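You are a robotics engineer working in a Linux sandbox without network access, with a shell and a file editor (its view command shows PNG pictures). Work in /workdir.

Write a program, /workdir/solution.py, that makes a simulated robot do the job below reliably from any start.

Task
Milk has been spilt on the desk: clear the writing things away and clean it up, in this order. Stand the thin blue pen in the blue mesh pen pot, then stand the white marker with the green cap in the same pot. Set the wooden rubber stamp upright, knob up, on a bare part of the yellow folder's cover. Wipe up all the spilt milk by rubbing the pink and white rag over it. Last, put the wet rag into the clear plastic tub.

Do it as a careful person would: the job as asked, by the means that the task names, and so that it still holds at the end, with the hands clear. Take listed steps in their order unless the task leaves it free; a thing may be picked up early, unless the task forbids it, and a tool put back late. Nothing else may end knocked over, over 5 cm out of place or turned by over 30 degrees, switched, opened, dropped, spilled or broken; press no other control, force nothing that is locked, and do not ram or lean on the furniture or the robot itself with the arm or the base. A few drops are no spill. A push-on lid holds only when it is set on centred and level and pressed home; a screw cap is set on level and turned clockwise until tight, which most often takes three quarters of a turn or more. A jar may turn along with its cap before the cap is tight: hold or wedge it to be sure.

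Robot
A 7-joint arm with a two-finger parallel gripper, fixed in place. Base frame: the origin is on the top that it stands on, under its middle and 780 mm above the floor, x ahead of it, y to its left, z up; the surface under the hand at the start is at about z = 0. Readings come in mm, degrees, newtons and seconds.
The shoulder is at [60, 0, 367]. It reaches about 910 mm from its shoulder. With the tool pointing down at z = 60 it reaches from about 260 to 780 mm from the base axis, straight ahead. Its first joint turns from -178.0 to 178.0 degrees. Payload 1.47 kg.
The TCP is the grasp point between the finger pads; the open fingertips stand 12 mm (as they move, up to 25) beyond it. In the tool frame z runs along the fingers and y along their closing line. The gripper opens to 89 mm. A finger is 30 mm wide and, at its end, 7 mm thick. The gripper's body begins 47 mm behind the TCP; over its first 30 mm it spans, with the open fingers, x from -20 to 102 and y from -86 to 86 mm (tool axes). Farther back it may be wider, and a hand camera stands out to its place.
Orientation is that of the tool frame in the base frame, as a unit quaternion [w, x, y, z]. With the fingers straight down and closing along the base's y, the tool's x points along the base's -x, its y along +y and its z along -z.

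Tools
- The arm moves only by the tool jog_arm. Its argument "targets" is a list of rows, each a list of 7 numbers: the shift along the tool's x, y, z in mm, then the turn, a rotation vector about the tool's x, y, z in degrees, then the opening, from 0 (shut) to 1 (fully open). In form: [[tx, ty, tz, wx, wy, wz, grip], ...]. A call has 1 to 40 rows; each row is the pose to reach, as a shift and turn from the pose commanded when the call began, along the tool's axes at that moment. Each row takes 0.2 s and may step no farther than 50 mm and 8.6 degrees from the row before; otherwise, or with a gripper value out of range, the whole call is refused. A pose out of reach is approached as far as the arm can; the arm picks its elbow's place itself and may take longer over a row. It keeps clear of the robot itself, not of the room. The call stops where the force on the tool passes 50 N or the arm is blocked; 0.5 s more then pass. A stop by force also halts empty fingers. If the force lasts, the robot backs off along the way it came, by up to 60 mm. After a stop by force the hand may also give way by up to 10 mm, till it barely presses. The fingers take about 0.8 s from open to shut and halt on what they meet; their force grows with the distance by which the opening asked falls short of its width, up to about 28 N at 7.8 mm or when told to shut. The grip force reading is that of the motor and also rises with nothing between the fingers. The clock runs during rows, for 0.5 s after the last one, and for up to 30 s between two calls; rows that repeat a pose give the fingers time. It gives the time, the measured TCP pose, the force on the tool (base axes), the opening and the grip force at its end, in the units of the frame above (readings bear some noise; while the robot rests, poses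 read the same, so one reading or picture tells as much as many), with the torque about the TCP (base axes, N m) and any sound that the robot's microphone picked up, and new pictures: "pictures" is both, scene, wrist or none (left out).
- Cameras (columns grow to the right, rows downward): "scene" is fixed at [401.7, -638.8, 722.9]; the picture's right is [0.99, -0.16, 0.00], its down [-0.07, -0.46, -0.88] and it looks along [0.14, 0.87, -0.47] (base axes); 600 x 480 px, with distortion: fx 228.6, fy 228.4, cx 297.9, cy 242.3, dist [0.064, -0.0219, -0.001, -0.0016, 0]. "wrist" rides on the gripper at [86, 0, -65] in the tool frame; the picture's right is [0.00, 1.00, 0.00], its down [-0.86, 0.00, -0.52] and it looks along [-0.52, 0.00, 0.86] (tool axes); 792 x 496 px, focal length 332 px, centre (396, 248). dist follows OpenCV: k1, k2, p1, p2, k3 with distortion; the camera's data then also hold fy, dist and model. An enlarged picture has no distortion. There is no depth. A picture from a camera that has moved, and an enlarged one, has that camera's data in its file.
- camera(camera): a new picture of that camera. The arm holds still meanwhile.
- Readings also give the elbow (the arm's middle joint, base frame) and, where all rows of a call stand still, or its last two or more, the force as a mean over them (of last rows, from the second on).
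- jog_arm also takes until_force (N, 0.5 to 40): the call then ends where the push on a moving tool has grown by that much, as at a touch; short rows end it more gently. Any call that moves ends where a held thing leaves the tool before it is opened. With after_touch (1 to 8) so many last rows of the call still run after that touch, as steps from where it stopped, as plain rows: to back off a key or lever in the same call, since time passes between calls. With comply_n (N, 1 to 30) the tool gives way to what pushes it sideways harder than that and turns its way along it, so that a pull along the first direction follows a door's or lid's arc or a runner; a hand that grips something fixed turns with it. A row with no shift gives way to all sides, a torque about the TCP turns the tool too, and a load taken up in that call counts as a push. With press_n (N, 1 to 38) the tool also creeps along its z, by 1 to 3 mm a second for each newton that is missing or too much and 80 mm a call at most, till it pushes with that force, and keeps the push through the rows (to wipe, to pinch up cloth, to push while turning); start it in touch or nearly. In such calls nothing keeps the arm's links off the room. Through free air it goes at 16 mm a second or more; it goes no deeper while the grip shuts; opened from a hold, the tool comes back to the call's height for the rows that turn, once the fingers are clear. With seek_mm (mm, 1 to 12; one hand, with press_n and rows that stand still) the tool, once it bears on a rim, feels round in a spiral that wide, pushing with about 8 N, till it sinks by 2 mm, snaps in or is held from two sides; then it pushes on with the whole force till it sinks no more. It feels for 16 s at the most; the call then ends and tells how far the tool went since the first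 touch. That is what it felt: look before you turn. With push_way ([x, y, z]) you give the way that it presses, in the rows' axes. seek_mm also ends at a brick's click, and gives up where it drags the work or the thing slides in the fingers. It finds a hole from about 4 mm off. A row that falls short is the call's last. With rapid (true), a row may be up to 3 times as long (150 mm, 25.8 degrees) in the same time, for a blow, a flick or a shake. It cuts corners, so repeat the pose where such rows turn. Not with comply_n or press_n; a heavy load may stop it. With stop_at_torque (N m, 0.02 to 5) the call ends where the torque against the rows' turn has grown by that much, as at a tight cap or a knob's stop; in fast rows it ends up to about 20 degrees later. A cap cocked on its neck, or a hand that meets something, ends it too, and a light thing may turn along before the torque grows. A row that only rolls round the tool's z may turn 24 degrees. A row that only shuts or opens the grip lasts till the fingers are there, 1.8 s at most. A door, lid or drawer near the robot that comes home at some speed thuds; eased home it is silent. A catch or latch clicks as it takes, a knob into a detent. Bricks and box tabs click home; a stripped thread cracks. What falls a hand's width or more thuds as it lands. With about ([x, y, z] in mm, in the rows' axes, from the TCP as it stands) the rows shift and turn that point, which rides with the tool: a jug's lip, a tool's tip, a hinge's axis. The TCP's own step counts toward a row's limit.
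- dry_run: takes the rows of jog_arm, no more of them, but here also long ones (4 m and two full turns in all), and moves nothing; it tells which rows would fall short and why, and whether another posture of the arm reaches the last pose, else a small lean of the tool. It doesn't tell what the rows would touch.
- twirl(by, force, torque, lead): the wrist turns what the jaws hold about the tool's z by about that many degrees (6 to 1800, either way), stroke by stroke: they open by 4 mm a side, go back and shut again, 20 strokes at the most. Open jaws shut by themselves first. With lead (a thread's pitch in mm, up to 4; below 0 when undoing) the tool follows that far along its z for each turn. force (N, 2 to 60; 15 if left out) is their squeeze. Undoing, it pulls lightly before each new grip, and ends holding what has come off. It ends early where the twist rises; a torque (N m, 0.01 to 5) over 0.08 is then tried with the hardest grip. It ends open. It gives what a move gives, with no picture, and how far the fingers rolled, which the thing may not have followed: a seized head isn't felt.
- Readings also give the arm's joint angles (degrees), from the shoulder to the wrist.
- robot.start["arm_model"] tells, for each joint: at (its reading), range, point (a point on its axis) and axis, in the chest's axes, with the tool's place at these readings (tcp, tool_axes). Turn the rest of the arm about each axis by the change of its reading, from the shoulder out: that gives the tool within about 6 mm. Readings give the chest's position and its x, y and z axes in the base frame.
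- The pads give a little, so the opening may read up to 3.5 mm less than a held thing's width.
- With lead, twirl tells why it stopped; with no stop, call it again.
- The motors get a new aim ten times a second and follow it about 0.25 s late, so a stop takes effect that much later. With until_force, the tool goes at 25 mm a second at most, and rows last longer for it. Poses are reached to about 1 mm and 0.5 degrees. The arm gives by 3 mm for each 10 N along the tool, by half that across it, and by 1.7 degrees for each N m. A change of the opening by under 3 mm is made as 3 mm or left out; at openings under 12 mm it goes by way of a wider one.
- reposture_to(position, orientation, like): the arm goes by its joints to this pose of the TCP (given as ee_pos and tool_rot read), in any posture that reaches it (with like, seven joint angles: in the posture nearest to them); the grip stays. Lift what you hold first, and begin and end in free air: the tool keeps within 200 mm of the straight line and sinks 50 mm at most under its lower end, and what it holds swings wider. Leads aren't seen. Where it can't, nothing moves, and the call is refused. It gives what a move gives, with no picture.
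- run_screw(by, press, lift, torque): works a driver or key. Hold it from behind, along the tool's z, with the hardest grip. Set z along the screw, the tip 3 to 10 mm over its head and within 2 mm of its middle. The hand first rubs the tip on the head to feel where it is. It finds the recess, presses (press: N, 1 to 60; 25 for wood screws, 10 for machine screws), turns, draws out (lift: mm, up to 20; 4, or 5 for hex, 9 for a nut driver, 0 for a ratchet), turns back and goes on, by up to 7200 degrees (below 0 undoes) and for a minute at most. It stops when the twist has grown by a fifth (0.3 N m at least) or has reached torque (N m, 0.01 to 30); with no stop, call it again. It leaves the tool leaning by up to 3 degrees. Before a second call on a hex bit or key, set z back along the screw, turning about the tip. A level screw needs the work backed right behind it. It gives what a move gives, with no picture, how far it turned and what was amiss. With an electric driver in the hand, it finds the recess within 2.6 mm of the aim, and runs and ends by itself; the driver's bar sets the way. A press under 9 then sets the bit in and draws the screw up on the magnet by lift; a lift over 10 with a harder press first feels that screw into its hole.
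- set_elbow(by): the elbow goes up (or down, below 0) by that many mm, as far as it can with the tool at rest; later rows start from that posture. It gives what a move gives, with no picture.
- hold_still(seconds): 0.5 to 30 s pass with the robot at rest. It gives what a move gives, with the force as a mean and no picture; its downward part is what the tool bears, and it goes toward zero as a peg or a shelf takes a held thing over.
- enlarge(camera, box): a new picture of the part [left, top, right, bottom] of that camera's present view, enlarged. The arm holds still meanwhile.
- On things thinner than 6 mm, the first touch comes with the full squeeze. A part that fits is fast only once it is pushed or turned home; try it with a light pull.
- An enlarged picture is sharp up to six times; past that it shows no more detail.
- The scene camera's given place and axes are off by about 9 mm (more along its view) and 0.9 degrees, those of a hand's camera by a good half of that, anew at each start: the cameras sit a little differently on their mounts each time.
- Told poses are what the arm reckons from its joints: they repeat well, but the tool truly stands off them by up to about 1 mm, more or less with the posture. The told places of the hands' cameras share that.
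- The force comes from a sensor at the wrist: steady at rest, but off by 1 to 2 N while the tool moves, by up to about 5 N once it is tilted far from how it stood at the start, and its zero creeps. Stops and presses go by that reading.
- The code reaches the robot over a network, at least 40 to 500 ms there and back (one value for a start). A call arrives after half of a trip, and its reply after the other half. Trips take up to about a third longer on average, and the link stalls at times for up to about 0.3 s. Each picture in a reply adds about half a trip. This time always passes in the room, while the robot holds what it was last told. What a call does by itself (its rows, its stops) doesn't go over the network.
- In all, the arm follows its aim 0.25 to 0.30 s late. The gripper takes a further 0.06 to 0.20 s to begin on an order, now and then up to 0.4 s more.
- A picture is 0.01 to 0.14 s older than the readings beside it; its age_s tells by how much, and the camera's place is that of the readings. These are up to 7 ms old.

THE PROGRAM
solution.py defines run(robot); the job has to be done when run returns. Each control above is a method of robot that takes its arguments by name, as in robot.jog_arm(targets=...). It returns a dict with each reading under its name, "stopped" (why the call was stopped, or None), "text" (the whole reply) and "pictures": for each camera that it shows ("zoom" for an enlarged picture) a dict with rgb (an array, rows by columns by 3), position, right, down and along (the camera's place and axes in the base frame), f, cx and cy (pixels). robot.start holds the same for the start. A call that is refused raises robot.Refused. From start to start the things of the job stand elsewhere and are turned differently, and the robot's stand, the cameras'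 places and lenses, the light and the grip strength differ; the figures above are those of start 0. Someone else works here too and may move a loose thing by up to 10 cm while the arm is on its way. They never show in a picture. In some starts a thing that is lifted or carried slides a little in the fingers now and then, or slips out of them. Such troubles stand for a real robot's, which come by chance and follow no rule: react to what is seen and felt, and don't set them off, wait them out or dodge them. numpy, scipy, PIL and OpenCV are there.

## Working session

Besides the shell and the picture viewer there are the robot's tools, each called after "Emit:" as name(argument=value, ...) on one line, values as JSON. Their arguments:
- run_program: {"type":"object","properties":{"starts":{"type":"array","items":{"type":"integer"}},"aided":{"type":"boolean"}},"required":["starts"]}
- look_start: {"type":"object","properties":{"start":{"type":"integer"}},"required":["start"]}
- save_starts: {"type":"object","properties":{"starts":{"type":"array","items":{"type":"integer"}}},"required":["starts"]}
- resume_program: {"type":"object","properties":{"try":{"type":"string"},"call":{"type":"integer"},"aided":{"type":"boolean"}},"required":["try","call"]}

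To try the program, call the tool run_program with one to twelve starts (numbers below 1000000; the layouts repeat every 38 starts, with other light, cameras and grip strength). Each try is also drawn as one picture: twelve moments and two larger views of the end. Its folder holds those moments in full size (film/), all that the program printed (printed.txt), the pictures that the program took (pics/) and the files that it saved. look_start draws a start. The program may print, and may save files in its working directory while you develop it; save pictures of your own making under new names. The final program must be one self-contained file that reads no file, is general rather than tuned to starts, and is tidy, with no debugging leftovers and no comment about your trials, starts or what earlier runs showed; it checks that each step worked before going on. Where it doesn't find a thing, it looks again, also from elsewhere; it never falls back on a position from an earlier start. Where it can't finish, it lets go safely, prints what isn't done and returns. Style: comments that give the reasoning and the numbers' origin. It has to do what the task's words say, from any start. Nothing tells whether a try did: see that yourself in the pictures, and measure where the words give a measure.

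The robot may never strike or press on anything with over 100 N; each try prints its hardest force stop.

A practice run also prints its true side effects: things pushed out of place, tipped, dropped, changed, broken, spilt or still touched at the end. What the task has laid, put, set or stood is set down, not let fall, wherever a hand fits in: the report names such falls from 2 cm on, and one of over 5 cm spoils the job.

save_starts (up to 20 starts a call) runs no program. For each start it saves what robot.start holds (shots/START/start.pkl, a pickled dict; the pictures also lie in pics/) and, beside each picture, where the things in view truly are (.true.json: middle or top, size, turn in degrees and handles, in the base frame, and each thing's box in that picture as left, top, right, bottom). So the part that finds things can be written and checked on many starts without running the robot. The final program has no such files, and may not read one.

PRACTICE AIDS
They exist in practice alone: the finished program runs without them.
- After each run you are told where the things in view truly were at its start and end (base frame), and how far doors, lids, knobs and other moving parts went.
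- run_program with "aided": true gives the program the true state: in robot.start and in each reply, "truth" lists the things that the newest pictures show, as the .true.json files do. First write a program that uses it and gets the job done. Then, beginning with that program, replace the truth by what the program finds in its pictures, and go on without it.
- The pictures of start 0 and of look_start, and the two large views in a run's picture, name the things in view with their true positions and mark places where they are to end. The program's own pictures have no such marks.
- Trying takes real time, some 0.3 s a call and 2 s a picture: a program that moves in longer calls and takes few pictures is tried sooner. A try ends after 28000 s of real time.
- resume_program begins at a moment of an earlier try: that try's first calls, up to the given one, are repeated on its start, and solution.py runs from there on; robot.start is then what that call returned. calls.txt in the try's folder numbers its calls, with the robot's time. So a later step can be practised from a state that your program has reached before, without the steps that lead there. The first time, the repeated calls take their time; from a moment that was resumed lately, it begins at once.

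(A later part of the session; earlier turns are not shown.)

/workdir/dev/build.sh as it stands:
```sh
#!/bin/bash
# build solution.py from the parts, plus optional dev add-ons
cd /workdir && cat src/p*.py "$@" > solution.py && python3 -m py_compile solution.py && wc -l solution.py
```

Emit:
run_program(starts=[535,537,541,546,560,562])

```text
start 535: the program ran to its end; ended at 268 s after 150 calls; force stops 0; side effects: none; picture: runs/054_start535/film.png
truly, at the start (base frame, mm): pen middle [455.0, -582.0, 5.0], turned 124.0 degrees; pen pot middle [405.0, -429.0, 49.0], turned -155.0 degrees; marker pen middle [477.0, -357.0, 9.0], turned -22.0 degrees; rubber stamp middle [81.0, -177.0, 39.0], turned -45.0 degrees; yellow folder middle [653.0, -129.0, 25.0], turned -39.0 degrees; pink rag middle [732.0, -422.0, 8.0], its own corners [[628.0, -434.0, 1.0], [748.0, -486.0, 1.0], [840.0, -421.0, 5.0], [733.0, -313.0, 1.0]], 46% lying open; clear tub middle [205.0, -266.0, 30.0], turned -69.0 degrees; top paper sheet middle [583.0, -104.0, 26.0], its own corners [[440.0, -124.0, 14.0], [593.0, -247.0, 16.0], [725.0, -83.0, 37.0], [573.0, 40.0, 35.0]], 100% lying open; middle paper sheet middle [583.0, -102.0, 26.0], its own corners [[441.0, -127.0, 14.0], [597.0, -245.0, 17.0], [725.0, -77.0, 37.0], [569.0, 41.0, 35.0]], 100% lying open; bottom paper sheet middle [583.0, -105.0, 25.0], its own corners [[440.0, -120.0, 14.0], [588.0, -249.0, 15.0], [726.0, -90.0, 36.0], [579.0, 39.0, 35.0]], 100% lying open; computer case middle [579.0, 191.0, 145.0], turned -50.0 degrees; video lead middle [533.0, -98.0, 4.0]; near video lead plug middle [464.0, 13.0, 8.0], turned -143.0 degrees; near lead plug middle [372.0, -6.0, 20.0], turned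 80.0 degrees; far lead connector middle [495.0, -2.0, 9.0], turned -137.0 degrees; crumpled plastic bag middle [359.0, -11.0, 4.0], its own corners [[225.0, 0.0, 7.0], [365.0, -126.0, 0.0], [492.0, -26.0, 1.0], [350.0, 114.0, 0.0]], 80% lying open
truly, at the end (base frame, mm): pen middle [455.0, -582.0, 5.0], turned 124.0 degrees; pen pot middle [405.0, -429.0, 49.0], turned -155.0 degrees; marker pen middle [420.0, -425.0, 69.0], turned 23.0 degrees; rubber stamp middle [81.0, -177.0, 39.0], turned -45.0 degrees; yellow folder middle [653.0, -129.0, 25.0], turned -39.0 degrees; pink rag middle [732.0, -422.0, 8.0], its own corners [[628.0, -434.0, 1.0], [748.0, -486.0, 1.0], [840.0, -421.0, 5.0], [733.0, -313.0, 1.0]], 46% lying open; clear tub middle [205.0, -266.0, 30.0], turned -69.0 degrees; near power lead middle [341.0, -7.0, 6.0]; near lead plug middle [372.0, -6.0, 20.0], turned 80.0 degrees; crumpled plastic bag middle [359.0, -11.0, 4.0], its own corners [[225.0, 0.0, 7.0], [365.0, -126.0, 0.0], [492.0, -26.0, 1.0], [350.0, 114.0, 0.0]], 80% lying open; video lead middle [533.0, -98.0, 4.0]; near lead connector middle [379.0, 52.0, 9.0], turned -129.0 degrees; near video lead plug middle [464.0, 13.0, 8.0], turned -143.0 degrees; top paper sheet middle [583.0, -104.0, 26.0], its own corners [[440.0, -124.0, 14.0], [593.0, -247.0, 16.0], [725.0, -83.0, 37.0], [573.0, 40.0, 35.0]], 100% lying open; bottom paper sheet middle [583.0, -105.0, 25.0], its own corners [[440.0, -120.0, 14.0], [588.0, -249.0, 15.0], [726.0, -90.0, 36.0], [579.0, 39.0, 35.0]], 100% lying open; middle paper sheet middle [583.0, -102.0, 26.0], its own corners [[441.0, -127.0, 14.0], [597.0, -245.0, 17.0], [725.0, -77.0, 37.0], [569.0, 41.0, 35.0]], 100% lying open
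truly, parts that move: computer power button slides from 0 (shut) to 2 (open) mm: -0 at the start, -0 to -0 on the way, -0 at the end; lower blue folder cover turns from 0 (shut) to 178 (open) degrees: -0 at the start, -0 to -0 on the way, -0 at the end; upper blue folder cover turns from 0 (shut) to 178 (open) degrees: -0 at the start, -0 to -0 on the way, -0 at the end; yellow folder cover turns from 0 (shut) to 178 (open) degrees: -0 at the start, -0 to -0 on the way, -0 at the end; right ctrl key slides from 0 (shut) to 3 (open) mm: -0 at the start, -0 to -0 on the way, -0 at the end
The marker was stood at [ 445.9 -313.2   67.4]
The marker is seen at (array([ 444.9, -314.1,   68. ]), array([ 0.,  0., -1.])) []
Trying again: the pen is no longer where it was
Trying again: the arm was stopped: stopped in row 8: the held thing left the tool; the commanded pose is now the measured one
The steps: True

start 537: the program ran to its end; ended at 365 s after 229 calls; force stops 0; side effects: none; picture: runs/054_start537/film.png
truly, at the start (base frame, mm): pen middle [599.0, 2.0, 5.0], turned -173.0 degrees; pen pot middle [443.0, -87.0, 49.0], turned 39.0 degrees; marker pen middle [633.0, 115.0, 9.0], turned 179.0 degrees; rubber stamp middle [172.0, -59.0, 39.0], turned 11.0 degrees; yellow folder middle [553.0, 370.0, 25.0], turned 6.0 degrees; pink rag middle [817.0, 219.0, 8.0], its own corners [[751.0, 137.0, 1.0], [873.0, 185.0, 1.0], [892.0, 296.0, 5.0], [740.0, 297.0, 1.0]], 46% lying open; clear tub middle [403.0, 74.0, 30.0], turned 99.0 degrees; top paper sheet middle [485.0, 339.0, 26.0], its own corners [[399.0, 224.0, 14.0], [594.0, 244.0, 16.0], [572.0, 454.0, 37.0], [377.0, 433.0, 35.0]], 100% lying open; middle paper sheet middle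 [485.0, 340.0, 26.0], its own corners [[402.0, 222.0, 14.0], [596.0, 248.0, 17.0], [567.0, 458.0, 37.0], [373.0, 431.0, 35.0]], 100% lying open; bottom paper sheet middle [487.0, 338.0, 25.0], its own corners [[396.0, 226.0, 14.0], [592.0, 239.0, 15.0], [578.0, 450.0, 36.0], [382.0, 436.0, 35.0]], 100% lying open; near video lead plug middle [319.0, 337.0, 8.0], turned -98.0 degrees; video lead middle [446.0, 307.0, 4.0]; computer case middle [275.0, 544.0, 145.0], turned -5.0 degrees; far lead connector middle [351.0, 349.0, 9.0], turned -92.0 degrees; near lead plug middle [267.0, 259.0, 20.0], turned 125.0 degrees; crumpled plastic bag middle [262.0, 246.0, 4.0], its own corners [[159.0, 159.0, 7.0], [348.0, 169.0, 0.0], [366.0, 330.0, 1.0], [166.0, 328.0, 0.0]], 80% lying open
truly, at the end (base frame, mm): pen middle [599.0, 2.0, 5.0], turned -173.0 degrees; pen pot middle [443.0, -87.0, 49.0], turned 39.0 degrees; marker pen middle [443.0, -86.0, 72.0], turned 92.0 degrees; rubber stamp middle [172.0, -59.0, 39.0], turned 11.0 degrees; pink rag middle [817.0, 219.0, 8.0], its own corners [[751.0, 137.0, 1.0], [873.0, 185.0, 1.0], [892.0, 296.0, 5.0], [740.0, 297.0, 1.0]], 46% lying open; clear tub middle [403.0, 74.0, 30.0], turned 99.0 degrees; near power lead middle [246.0, 236.0, 6.0]; crumpled plastic bag middle [262.0, 246.0, 4.0], its own corners [[159.0, 159.0, 7.0], [348.0, 169.0, 0.0], [366.0, 330.0, 1.0], [166.0, 328.0, 0.0]], 80% lying open; near lead plug middle [267.0, 259.0, 20.0], turned 125.0 degrees
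truly, parts that move: computer power button slides from 0 (shut) to 2 (open) mm: -0 at the start, -0 to -0 on the way, -0 at the end; lower blue folder cover turns from 0 (shut) to 178 (open) degrees: -0 at the start, -0 to -0 on the way, -0 at the end; upper blue folder cover turns from 0 (shut) to 178 (open) degrees: -0 at the start, -0 to -0 on the way, -0 at the end; yellow folder cover turns from 0 (shut) to 178 (open) degrees: -0 at the start, -0 to -0 on the way, -0 at the end; number pad dot key slides from 0 (shut) to 3 (open) mm: -0 at the start, -0 to -0 on the way, -0 at the end; number pad enter key slides from 0 (shut) to 3 (open) mm: -0 at the start, -0 to -0 on the way, -0 at the end; number pad three key slides from 0 (shut) to 3 (open) mm: -0 at the start, -0 to -0 on the way, -0 at the end
Trying again: the marker doesn't touch down where it should
Trying again: the marker doesn't touch down where it should
The marker was stood at [574.8  78.   68. ]
The marker is seen at (array([575.4,  78.3,  68. ]), array([0., 0., 1.])) []
The steps: True

start 541: the program ran to its end; ended at 228 s after 153 calls; force stops 0; side effects: none; picture: runs/054_start541/film.png
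truly, at the start (base frame, mm): pen middle [594.0, -110.0, 5.0], turned 6.0 degrees; pen pot middle [641.0, -20.0, 49.0], turned -39.0 degrees; marker pen middle [664.0, 125.0, 9.0], turned 142.0 degrees; rubber stamp middle [227.0, 82.0, 39.0], turned -101.0 degrees; yellow folder middle [603.0, 370.0, 25.0], turned 6.0 degrees; pink rag middle [867.0, 219.0, 8.0], its own corners [[801.0, 137.0, 1.0], [923.0, 185.0, 1.0], [942.0, 296.0, 5.0], [790.0, 297.0, 1.0]], 46% lying open; clear tub middle [500.0, 70.0, 30.0], turned 0.0 degrees; computer case middle [325.0, 544.0, 145.0], turned -5.0 degrees; document wallet middle [300.0, 750.0, 474.0], turned -3.0 degrees; document wallet middle [304.0, 750.0, 482.0], turned 0.0 degrees; document wallet middle [308.0, 750.0, 490.0], turned 3.0 degrees; far lead plug middle [375.0, 429.0, 20.0], turned 150.0 degrees; far lead connector middle [401.0, 349.0, 9.0], turned -92.0 degrees; far power lead middle [354.0, 420.0, 6.0]; near video lead plug middle [369.0, 337.0, 8.0], turned -98.0 degrees; small bubble wrap scrap middle [255.0, 315.0, 18.0], its own corners [[240.0, 261.0, 10.0], [308.0, 296.0, 29.0], [269.0, 368.0, 7.0], [202.0, 331.0, 3.0]], 95% lying open
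truly, at the end (base frame, mm): pen middle [594.0, -110.0, 5.0], turned 6.0 degrees; pen pot middle [641.0, -20.0, 49.0], turned -39.0 degrees; marker pen middle [642.0, -23.0, 72.0], turned 177.0 degrees; rubber stamp middle [227.0, 82.0, 39.0], turned -101.0 degrees; yellow folder middle [603.0, 370.0, 25.0], turned 6.0 degrees; pink rag middle [867.0, 219.0, 8.0], its own corners [[801.0, 137.0, 1.0], [923.0, 185.0, 1.0], [942.0, 296.0, 5.0], [790.0, 297.0, 1.0]], 46% lying open; clear tub middle [500.0, 70.0, 30.0], turned 0.0 degrees; lower blue folder cover middle [612.0, 324.0, 16.0], turned to -0.0 degrees (shut 0.0, open 178.0); lower blue folder middle [613.0, 323.0, 14.0], turned 4.0 degrees; video lead middle [496.0, 307.0, 4.0]; upper blue folder cover middle [605.0, 339.0, 21.0], turned to -0.0 degrees (shut 0.0, open 178.0); upper blue folder middle [606.0, 338.0, 19.0], turned 4.0 degrees; bottom paper sheet middle [537.0, 338.0, 25.0], its own corners [[446.0, 226.0, 14.0], [642.0, 239.0, 15.0], [628.0, 450.0, 36.0], [432.0, 436.0, 35.0]], 100% lying open; top paper sheet middle [535.0, 339.0, 26.0], its own corners [[449.0, 224.0, 14.0], [644.0, 244.0, 16.0], [622.0, 454.0, 37.0], [427.0, 433.0, 35.0]], 100% lying open; middle paper sheet middle [535.0, 340.0, 26.0], its own corners [[452.0, 222.0, 14.0], [646.0, 248.0, 17.0], [617.0, 458.0, 37.0], [423.0, 431.0, 35.0]], 100% lying open
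truly, parts that move: computer power button slides from 0 (shut) to 2 (open) mm: -0 at the start, -0 to -0 on the way, -0 at the end; lower blue folder cover turns from 0 (shut) to 178 (open) degrees: -0 at the start, -0 to -0 on the way, -0 at the end; upper blue folder cover turns from 0 (shut) to 178 (open) degrees: -0 at the start, -0 to -0 on the way, -0 at the end; yellow folder cover turns from 0 (shut) to 178 (open) degrees: -0 at the start, -0 to -0 on the way, -0 at the end
The marker was stood at [326.    7.9  67.7]
The marker is seen at (array([328.2,   7.7,  68. ]), array([ 0.,  0., -1.])) []
Trying again: the marker is no longer where it was
The steps: True

start 546: the program ran to its end; ended at 238 s after 150 calls; force stops 0; side effects: none; picture: runs/054_start546/film.png
truly, at the start (base frame, mm): pen middle [759.0, -103.0, 5.0], turned 13.0 degrees; pen pot middle [583.0, -53.0, 49.0], turned 30.0 degrees; marker pen middle [638.0, 123.0, 9.0], turned -145.0 degrees; rubber stamp middle [333.0, 17.0, 39.0], turned -107.0 degrees; yellow folder middle [603.0, 370.0, 25.0], turned 6.0 degrees; pink rag middle [867.0, 219.0, 8.0], its own corners [[801.0, 137.0, 1.0], [923.0, 185.0, 1.0], [942.0, 296.0, 5.0], [790.0, 297.0, 1.0]], 46% lying open; clear tub middle [451.0, 29.0, 30.0], turned -177.0 degrees; near lead plug middle [317.0, 259.0, 20.0], turned 125.0 degrees; near power lead middle [296.0, 236.0, 6.0]; crumpled plastic bag middle [312.0, 246.0, 4.0], its own corners [[209.0, 159.0, 7.0], [398.0, 169.0, 0.0], [416.0, 330.0, 1.0], [216.0, 328.0, 0.0]], 80% lying open; near video lead plug middle [369.0, 337.0, 8.0], turned -98.0 degrees; near lead connector middle [282.0, 304.0, 9.0], turned -84.0 degrees; video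 lead middle [496.0, 307.0, 4.0]; small bubble wrap scrap middle [255.0, 315.0, 18.0], its own corners [[240.0, 261.0, 10.0], [308.0, 296.0, 29.0], [269.0, 368.0, 7.0], [202.0, 331.0, 3.0]], 95% lying open; far lead connector middle [401.0, 349.0, 9.0], turned -92.0 degrees; top paper sheet middle [535.0, 339.0, 26.0], its own corners [[449.0, 224.0, 14.0], [644.0, 244.0, 16.0], [622.0, 454.0, 37.0], [427.0, 433.0, 35.0]], 100% lying open
truly, at the end (base frame, mm): pen middle [759.0, -103.0, 5.0], turned 13.0 degrees; pen pot middle [583.0, -53.0, 49.0], turned 30.0 degrees; marker pen middle [583.0, -53.0, 72.0], turned -80.0 degrees; rubber stamp middle [333.0, 17.0, 39.0], turned -107.0 degrees; yellow folder middle [603.0, 370.0, 25.0], turned 6.0 degrees; pink rag middle [867.0, 219.0, 8.0], its own corners [[801.0, 137.0, 1.0], [923.0, 185.0, 1.0], [942.0, 296.0, 5.0], [790.0, 297.0, 1.0]], 46% lying open; clear tub middle [451.0, 29.0, 30.0], turned -177.0 degrees
truly, parts that move: computer power button slides from 0 (shut) to 2 (open) mm: -0 at the start, -0 to -0 on the way, -0 at the end; lower blue folder cover turns from 0 (shut) to 178 (open) degrees: -0 at the start, -0 to -0 on the way, -0 at the end; upper blue folder cover turns from 0 (shut) to 178 (open) degrees: -0 at the start, -0 to -0 on the way, -0 at the end; yellow folder cover turns from 0 (shut) to 178 (open) degrees: -0 at the start, -0 to -0 on the way, -0 at the end
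The marker was stood at [623.4  86.1  67.1]
The marker is seen at (array([625.2,  85.2,  68. ]), array([ 0.,  0., -1.])) []
The steps: True

start 560: the program ran to its end; ended at 240 s after 155 calls; force stops 0; side effects: none; picture: runs/054_start560/film.png
truly, at the start (base frame, mm): pen middle [569.0, 435.0, 5.0], turned -153.0 degrees; pen pot middle [405.0, 432.0, 49.0], turned -59.0 degrees; marker pen middle [262.0, 453.0, 9.0], turned -143.0 degrees; rubber stamp middle [163.0, 158.0, 39.0], turned 51.0 degrees; yellow folder middle [129.0, 653.0, 25.0], turned 51.0 degrees; pink rag middle [423.0, 732.0, 8.0], its own corners [[434.0, 628.0, 1.0], [486.0, 748.0, 1.0], [421.0, 840.0, 5.0], [313.0, 733.0, 1.0]], 46% lying open; clear tub middle [281.0, 270.0, 30.0], turned -10.0 degrees; near lead plug middle [6.0, 372.0, 20.0], turned 170.0 degrees; near power lead middle [7.0, 341.0, 6.0]; crumpled plastic bag middle [11.0, 359.0, 4.0], its own corners [[0.0, 225.0, 7.0], [127.0, 365.0, 0.0], [26.0, 492.0, 1.0], [-114.0, 350.0, 0.0]], 80% lying open; video lead middle [98.0, 533.0, 4.0]; top paper sheet middle [104.0, 583.0, 26.0], its own corners [[124.0, 440.0, 14.0], [248.0, 593.0, 16.0], [84.0, 725.0, 37.0], [-40.0, 573.0, 35.0]], 100% lying open; bottom paper sheet middle [106.0, 583.0, 25.0], its own corners [[121.0, 440.0, 14.0], [250.0, 588.0, 15.0], [91.0, 726.0, 36.0], [-38.0, 579.0, 35.0]], 100% lying open; middle paper sheet middle [102.0, 583.0, 26.0], its own corners [[127.0, 441.0, 14.0], [246.0, 597.0, 17.0], [78.0, 725.0, 37.0], [-41.0, 569.0, 35.0]], 100% lying open; near video lead plug middle [-12.0, 464.0, 8.0], turned -53.0 degrees; near lead connector middle [-51.0, 379.0, 9.0], turned -39.0 degrees
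truly, at the end (base frame, mm): pen middle [569.0, 435.0, 5.0], turned -153.0 degrees; pen pot middle [405.0, 432.0, 49.0], turned -59.0 degrees; marker pen middle [408.0, 425.0, 65.0], turned -52.0 degrees; yellow folder middle [129.0, 653.0, 25.0], turned 51.0 degrees; pink rag middle [423.0, 732.0, 8.0], its own corners [[434.0, 628.0, 1.0], [486.0, 748.0, 1.0], [421.0, 840.0, 5.0], [313.0, 733.0, 1.0]], 46% lying open; clear tub middle [281.0, 270.0, 30.0], turned -10.0 degrees; lower blue folder cover middle [169.0, 627.0, 16.0], turned to -0.0 degrees (shut 0.0, open 178.0); lower blue folder middle [169.0, 626.0, 14.0], turned 49.0 degrees; video lead middle [98.0, 533.0, 4.0]; bottom paper sheet middle [106.0, 583.0, 25.0], its own corners [[121.0, 440.0, 14.0], [250.0, 588.0, 15.0], [91.0, 726.0, 36.0], [-38.0, 579.0, 35.0]], 100% lying open; top paper sheet middle [104.0, 583.0, 26.0], its own corners [[124.0, 440.0, 14.0], [248.0, 593.0, 16.0], [84.0, 725.0, 37.0], [-40.0, 573.0, 35.0]], 100% lying open; middle paper sheet middle [102.0, 583.0, 26.0], its own corners [[127.0, 441.0, 14.0], [246.0, 597.0, 17.0], [78.0, 725.0, 37.0], [-41.0, 569.0, 35.0]], 100% lying open; upper blue folder cover middle [153.0, 633.0, 21.0], turned to -0.0 degrees (shut 0.0, open 178.0); upper blue folder middle [154.0, 632.0, 19.0], turned 49.0 degrees; yellow folder cover middle [129.0, 653.0, 27.0], turned to -0.0 degrees (shut 0.0, open 178.0); near lead plug middle [6.0, 372.0, 20.0], turned 170.0 degrees
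truly, parts that move: computer power button slides from 0 (shut) to 2 (open) mm: -0 at the start, -0 to -0 on the way, -0 at the end; lower blue folder cover turns from 0 (shut) to 178 (open) degrees: -0 at the start, -0 to -0 on the way, -0 at the end; upper blue folder cover turns from 0 (shut) to 178 (open) degrees: -0 at the start, -0 to -0 on the way, -0 at the end; yellow folder cover turns from 0 (shut) to 178 (open) degrees: -0 at the start, -0 to -0 on the way, -0 at the end; right ctrl key slides from 0 (shut) to 3 (open) mm: -0 at the start, -0 to -0 on the way, -0 at the end
The marker was stood at [157.4 314.5  67.4]
The marker is seen at (array([158.9, 314.9,  68. ]), array([ 0.,  0., -1.])) []
The steps: True

start 562: the program ran to its end; ended at 217 s after 137 calls; force stops 0; side effects: none; picture: runs/054_start562/film.png
truly, at the start (base frame, mm): pen middle [784.0, -108.0, 5.0], turned 165.0 degrees; pen pot middle [464.0, -85.0, 49.0], turned -176.0 degrees; marker pen middle [623.0, 33.0, 9.0], turned -61.0 degrees; rubber stamp middle [220.0, 71.0, 39.0], turned -45.0 degrees; yellow folder middle [553.0, 370.0, 25.0], turned 6.0 degrees; pink rag middle [817.0, 219.0, 8.0], its own corners [[751.0, 137.0, 1.0], [873.0, 185.0, 1.0], [892.0, 296.0, 5.0], [740.0, 297.0, 1.0]], 46% lying open; clear tub middle [450.0, 70.0, 30.0], turned 0.0 degrees
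truly, at the end (base frame, mm): pen middle [784.0, -108.0, 5.0], turned 165.0 degrees; pen pot middle [464.0, -85.0, 49.0], turned -176.0 degrees; marker pen middle [464.0, -86.0, 72.0], turned -102.0 degrees; rubber stamp middle [220.0, 71.0, 39.0], turned -45.0 degrees; yellow folder middle [553.0, 370.0, 25.0], turned 6.0 degrees; pink rag middle [817.0, 219.0, 8.0], its own corners [[751.0, 137.0, 1.0], [873.0, 185.0, 1.0], [892.0, 296.0, 5.0], [740.0, 297.0, 1.0]], 46% lying open; clear tub middle [450.0, 70.0, 30.0], turned 0.0 degrees; video lead middle [446.0, 307.0, 4.0]; bottom paper sheet middle [487.0, 338.0, 25.0], its own corners [[396.0, 226.0, 14.0], [592.0, 239.0, 15.0], [578.0, 450.0, 36.0], [382.0, 436.0, 35.0]], 100% lying open; top paper sheet middle [485.0, 339.0, 26.0], its own corners [[399.0, 224.0, 14.0], [594.0, 244.0, 16.0], [572.0, 454.0, 37.0], [377.0, 433.0, 35.0]], 100% lying open; middle paper sheet middle [485.0, 340.0, 26.0], its own corners [[402.0, 222.0, 14.0], [596.0, 248.0, 17.0], [567.0, 458.0, 37.0], [373.0, 431.0, 35.0]], 100% lying open; crumpled plastic bag middle [262.0, 246.0, 4.0], its own corners [[159.0, 159.0, 7.0], [348.0, 169.0, 0.0], [366.0, 330.0, 1.0], [166.0, 328.0, 0.0]], 80% lying open; near lead plug middle [267.0, 259.0, 20.0], turned 125.0 degrees; lower blue folder cover middle [562.0, 324.0, 16.0], turned to -0.0 degrees (shut 0.0, open 178.0); lower blue folder middle [563.0, 323.0, 14.0], turned 4.0 degrees; near power lead middle [246.0, 236.0, 6.0]
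truly, parts that move: computer power button slides from 0 (shut) to 2 (open) mm: -0 at the start, -0 to -0 on the way, -0 at the end; lower blue folder cover turns from 0 (shut) to 178 (open) degrees: -0 at the start, -0 to -0 on the way, -0 at the end; upper blue folder cover turns from 0 (shut) to 178 (open) degrees: -0 at the start, -0 to -0 on the way, -0 at the end; yellow folder cover turns from 0 (shut) to 178 (open) degrees: -0 at the start, -0 to -0 on the way, -0 at the end
The marker was stood at [615.9  98.3  67.5]
The marker is seen at (array([615.7,  98.6,  68. ]), array([ 0.,  0., -1.])) []
The steps: True
```

```bash
cd /workdir && for s in 535 541; do echo "--- $s"; grep -E "MOVED|^==|Trying|The marker|grip |fit marker|left the" runs/054_start$s/log.txt | cut -c1-190 | tail -n +7; done; echo; grep -E "MOVED|^==|Trying|The marker|grip |fit marker" runs/054_start537/log.txt | cut -c1-190 | head -24
```

```text
--- 535
      grip marker [-41.5   0.   39. ] z[-0.94, 0.0, 0.34] [(0.08, 0.74), (0.49, 0.78)]
The marker was stood at [ 445.9 -313.2   67.4]
== recover 
== survey 
      fit marker 6v 0.83 at [ 444.9 -314.1   68. ] z[0.0, 0.0, -1.0] 1.0s
The marker is seen at (array([ 444.9, -314.1,   68. ]), array([ 0.,  0., -1.])) []
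== take marker 
== choose_grip marker 
      MOVED pen [(0.11, 1.0), (0.0, 0.0)] change [0.0]
Trying again: the pen is no longer where it was
== recover 
== survey 
      fit marker 6v 0.81 at [ 444.7 -314.3   68. ] z[0.0, 0.0, -1.0] 1.0s
== take marker 
== choose_grip marker 
      grip marker [51.2  0.  39.2] z[0.87, 0.0, 0.5] [(0.3, 0.44), (0.47, 0.86)]
== put  pot
  133 t243 jog_arm 8  [ 402.8 -432.   251.7] F[-0.4 -0.1 -0.2] w0.0 stopped in row 8: the held thing left the tool; the commanded pose is now the measured one 
Trying again: the arm was stopped: stopped in row 8: the held thing left the tool; the commanded pose is now the measured one
== recover 
== survey 
      fit marker 6v 0.90 at [ 416.4 -429.8   64.3] z[-0.4, -0.17, -0.9] 1.1s
--- 541
      grip marker [34.1  0.  47.5] z[0.87, 0.0, 0.5] [(0.51, 0.86), (0.43, 0.6)]
The marker was stood at [326.    7.9  67.7]
== recover 
== survey 
      fit marker 6v 0.77 at [328.2   7.7  68. ] z[0.0, 0.0, -1.0] 1.0s
The marker is seen at (array([328.2,   7.7,  68. ]), array([ 0.,  0., -1.])) []
== take marker 
== choose_grip marker 
      MOVED marker [(0.3, 0.47), (0.35, 1.0)] change [0.0]
Trying again: the marker is no longer where it was
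== recover 
== survey 
      fit marker 6v 0.79 at [328.1   7.3  68. ] z[0.0, 0.0, -1.0] 1.0s
== take marker 
== choose_grip marker 
      grip marker [51.   0.  39.8] z[0.86, 0.0, 0.5] [(0.16, 0.47), (0.56, 0.79)]
== put  pot
      grip marker [51.   0.  39.8] z[0.86, 0.0, 0.5] [(0.29, 0.47), (0.58, 0.79)]
      fit marker 3v 0.73 at [645.5 -25.5  71. ] z[-0.0, -0.0, -1.0] 0.5s

== survey 
      fit marker 6v 0.83 at [634.6 111.6   9. ] z[1.0, -0.03, 0.0] 0.3s
== take marker 
== choose_grip marker 
      grip marker [35.4  0.  45.5] z[0.87, 0.0, 0.5] [(0.28, 0.82), (0.51, 0.72)]
== put  
      grip marker [35.4  0.  45.5] z[0.87, 0.0, 0.5] [(0.31, 0.78), (0.14, 0.77)]
Trying again: the marker doesn't touch down where it should
== recover 
== survey 
      fit marker 6v 0.77 at [ 905.8 -105.4    9. ] z[-0.64, 0.77, 0.0] 0.3s
== take marker 
== choose_grip marker 
      grip marker [27.4  0.  53.7] z[-0.76, -0.0, -0.65] [(0.59, 0.75), (0.72, 0.51)]
== put  
      grip marker [27.4  0.  53.7] z[-0.76, -0.0, -0.65] [(0.19, 0.75), (0.6, 0.48)]
Trying again: the marker doesn't touch down where it should
== recover 
== survey 
      fit marker 6v 0.86 at [572.1  79.2  68. ] z[0.0, 0.0, 1.0] 1.0s
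== take marker 
== choose_grip marker 
      grip marker [51.   0.  39.1] z[-0.86, -0.0, -0.5] [(0.41, 0.64), (0.73, 0.52)]
== put  
```

```bash
cd /workdir && dev/build.sh && python dev/tidy.py && cp solution.py bak/solution_v8.py && cp -r src bak/src15 && md5sum solution.py
```

```text
2504 solution.py
unused arg into_tub rag
unused arg into_tub grip
unused arg rag_aside rag
unused arg rag_aside grip
2505 lines; Counter()
2456         """Tries a step until it has been seen to work; tells whether it did.
4a719e5870e4d7ab9abfd211f3245582  solution.py
```

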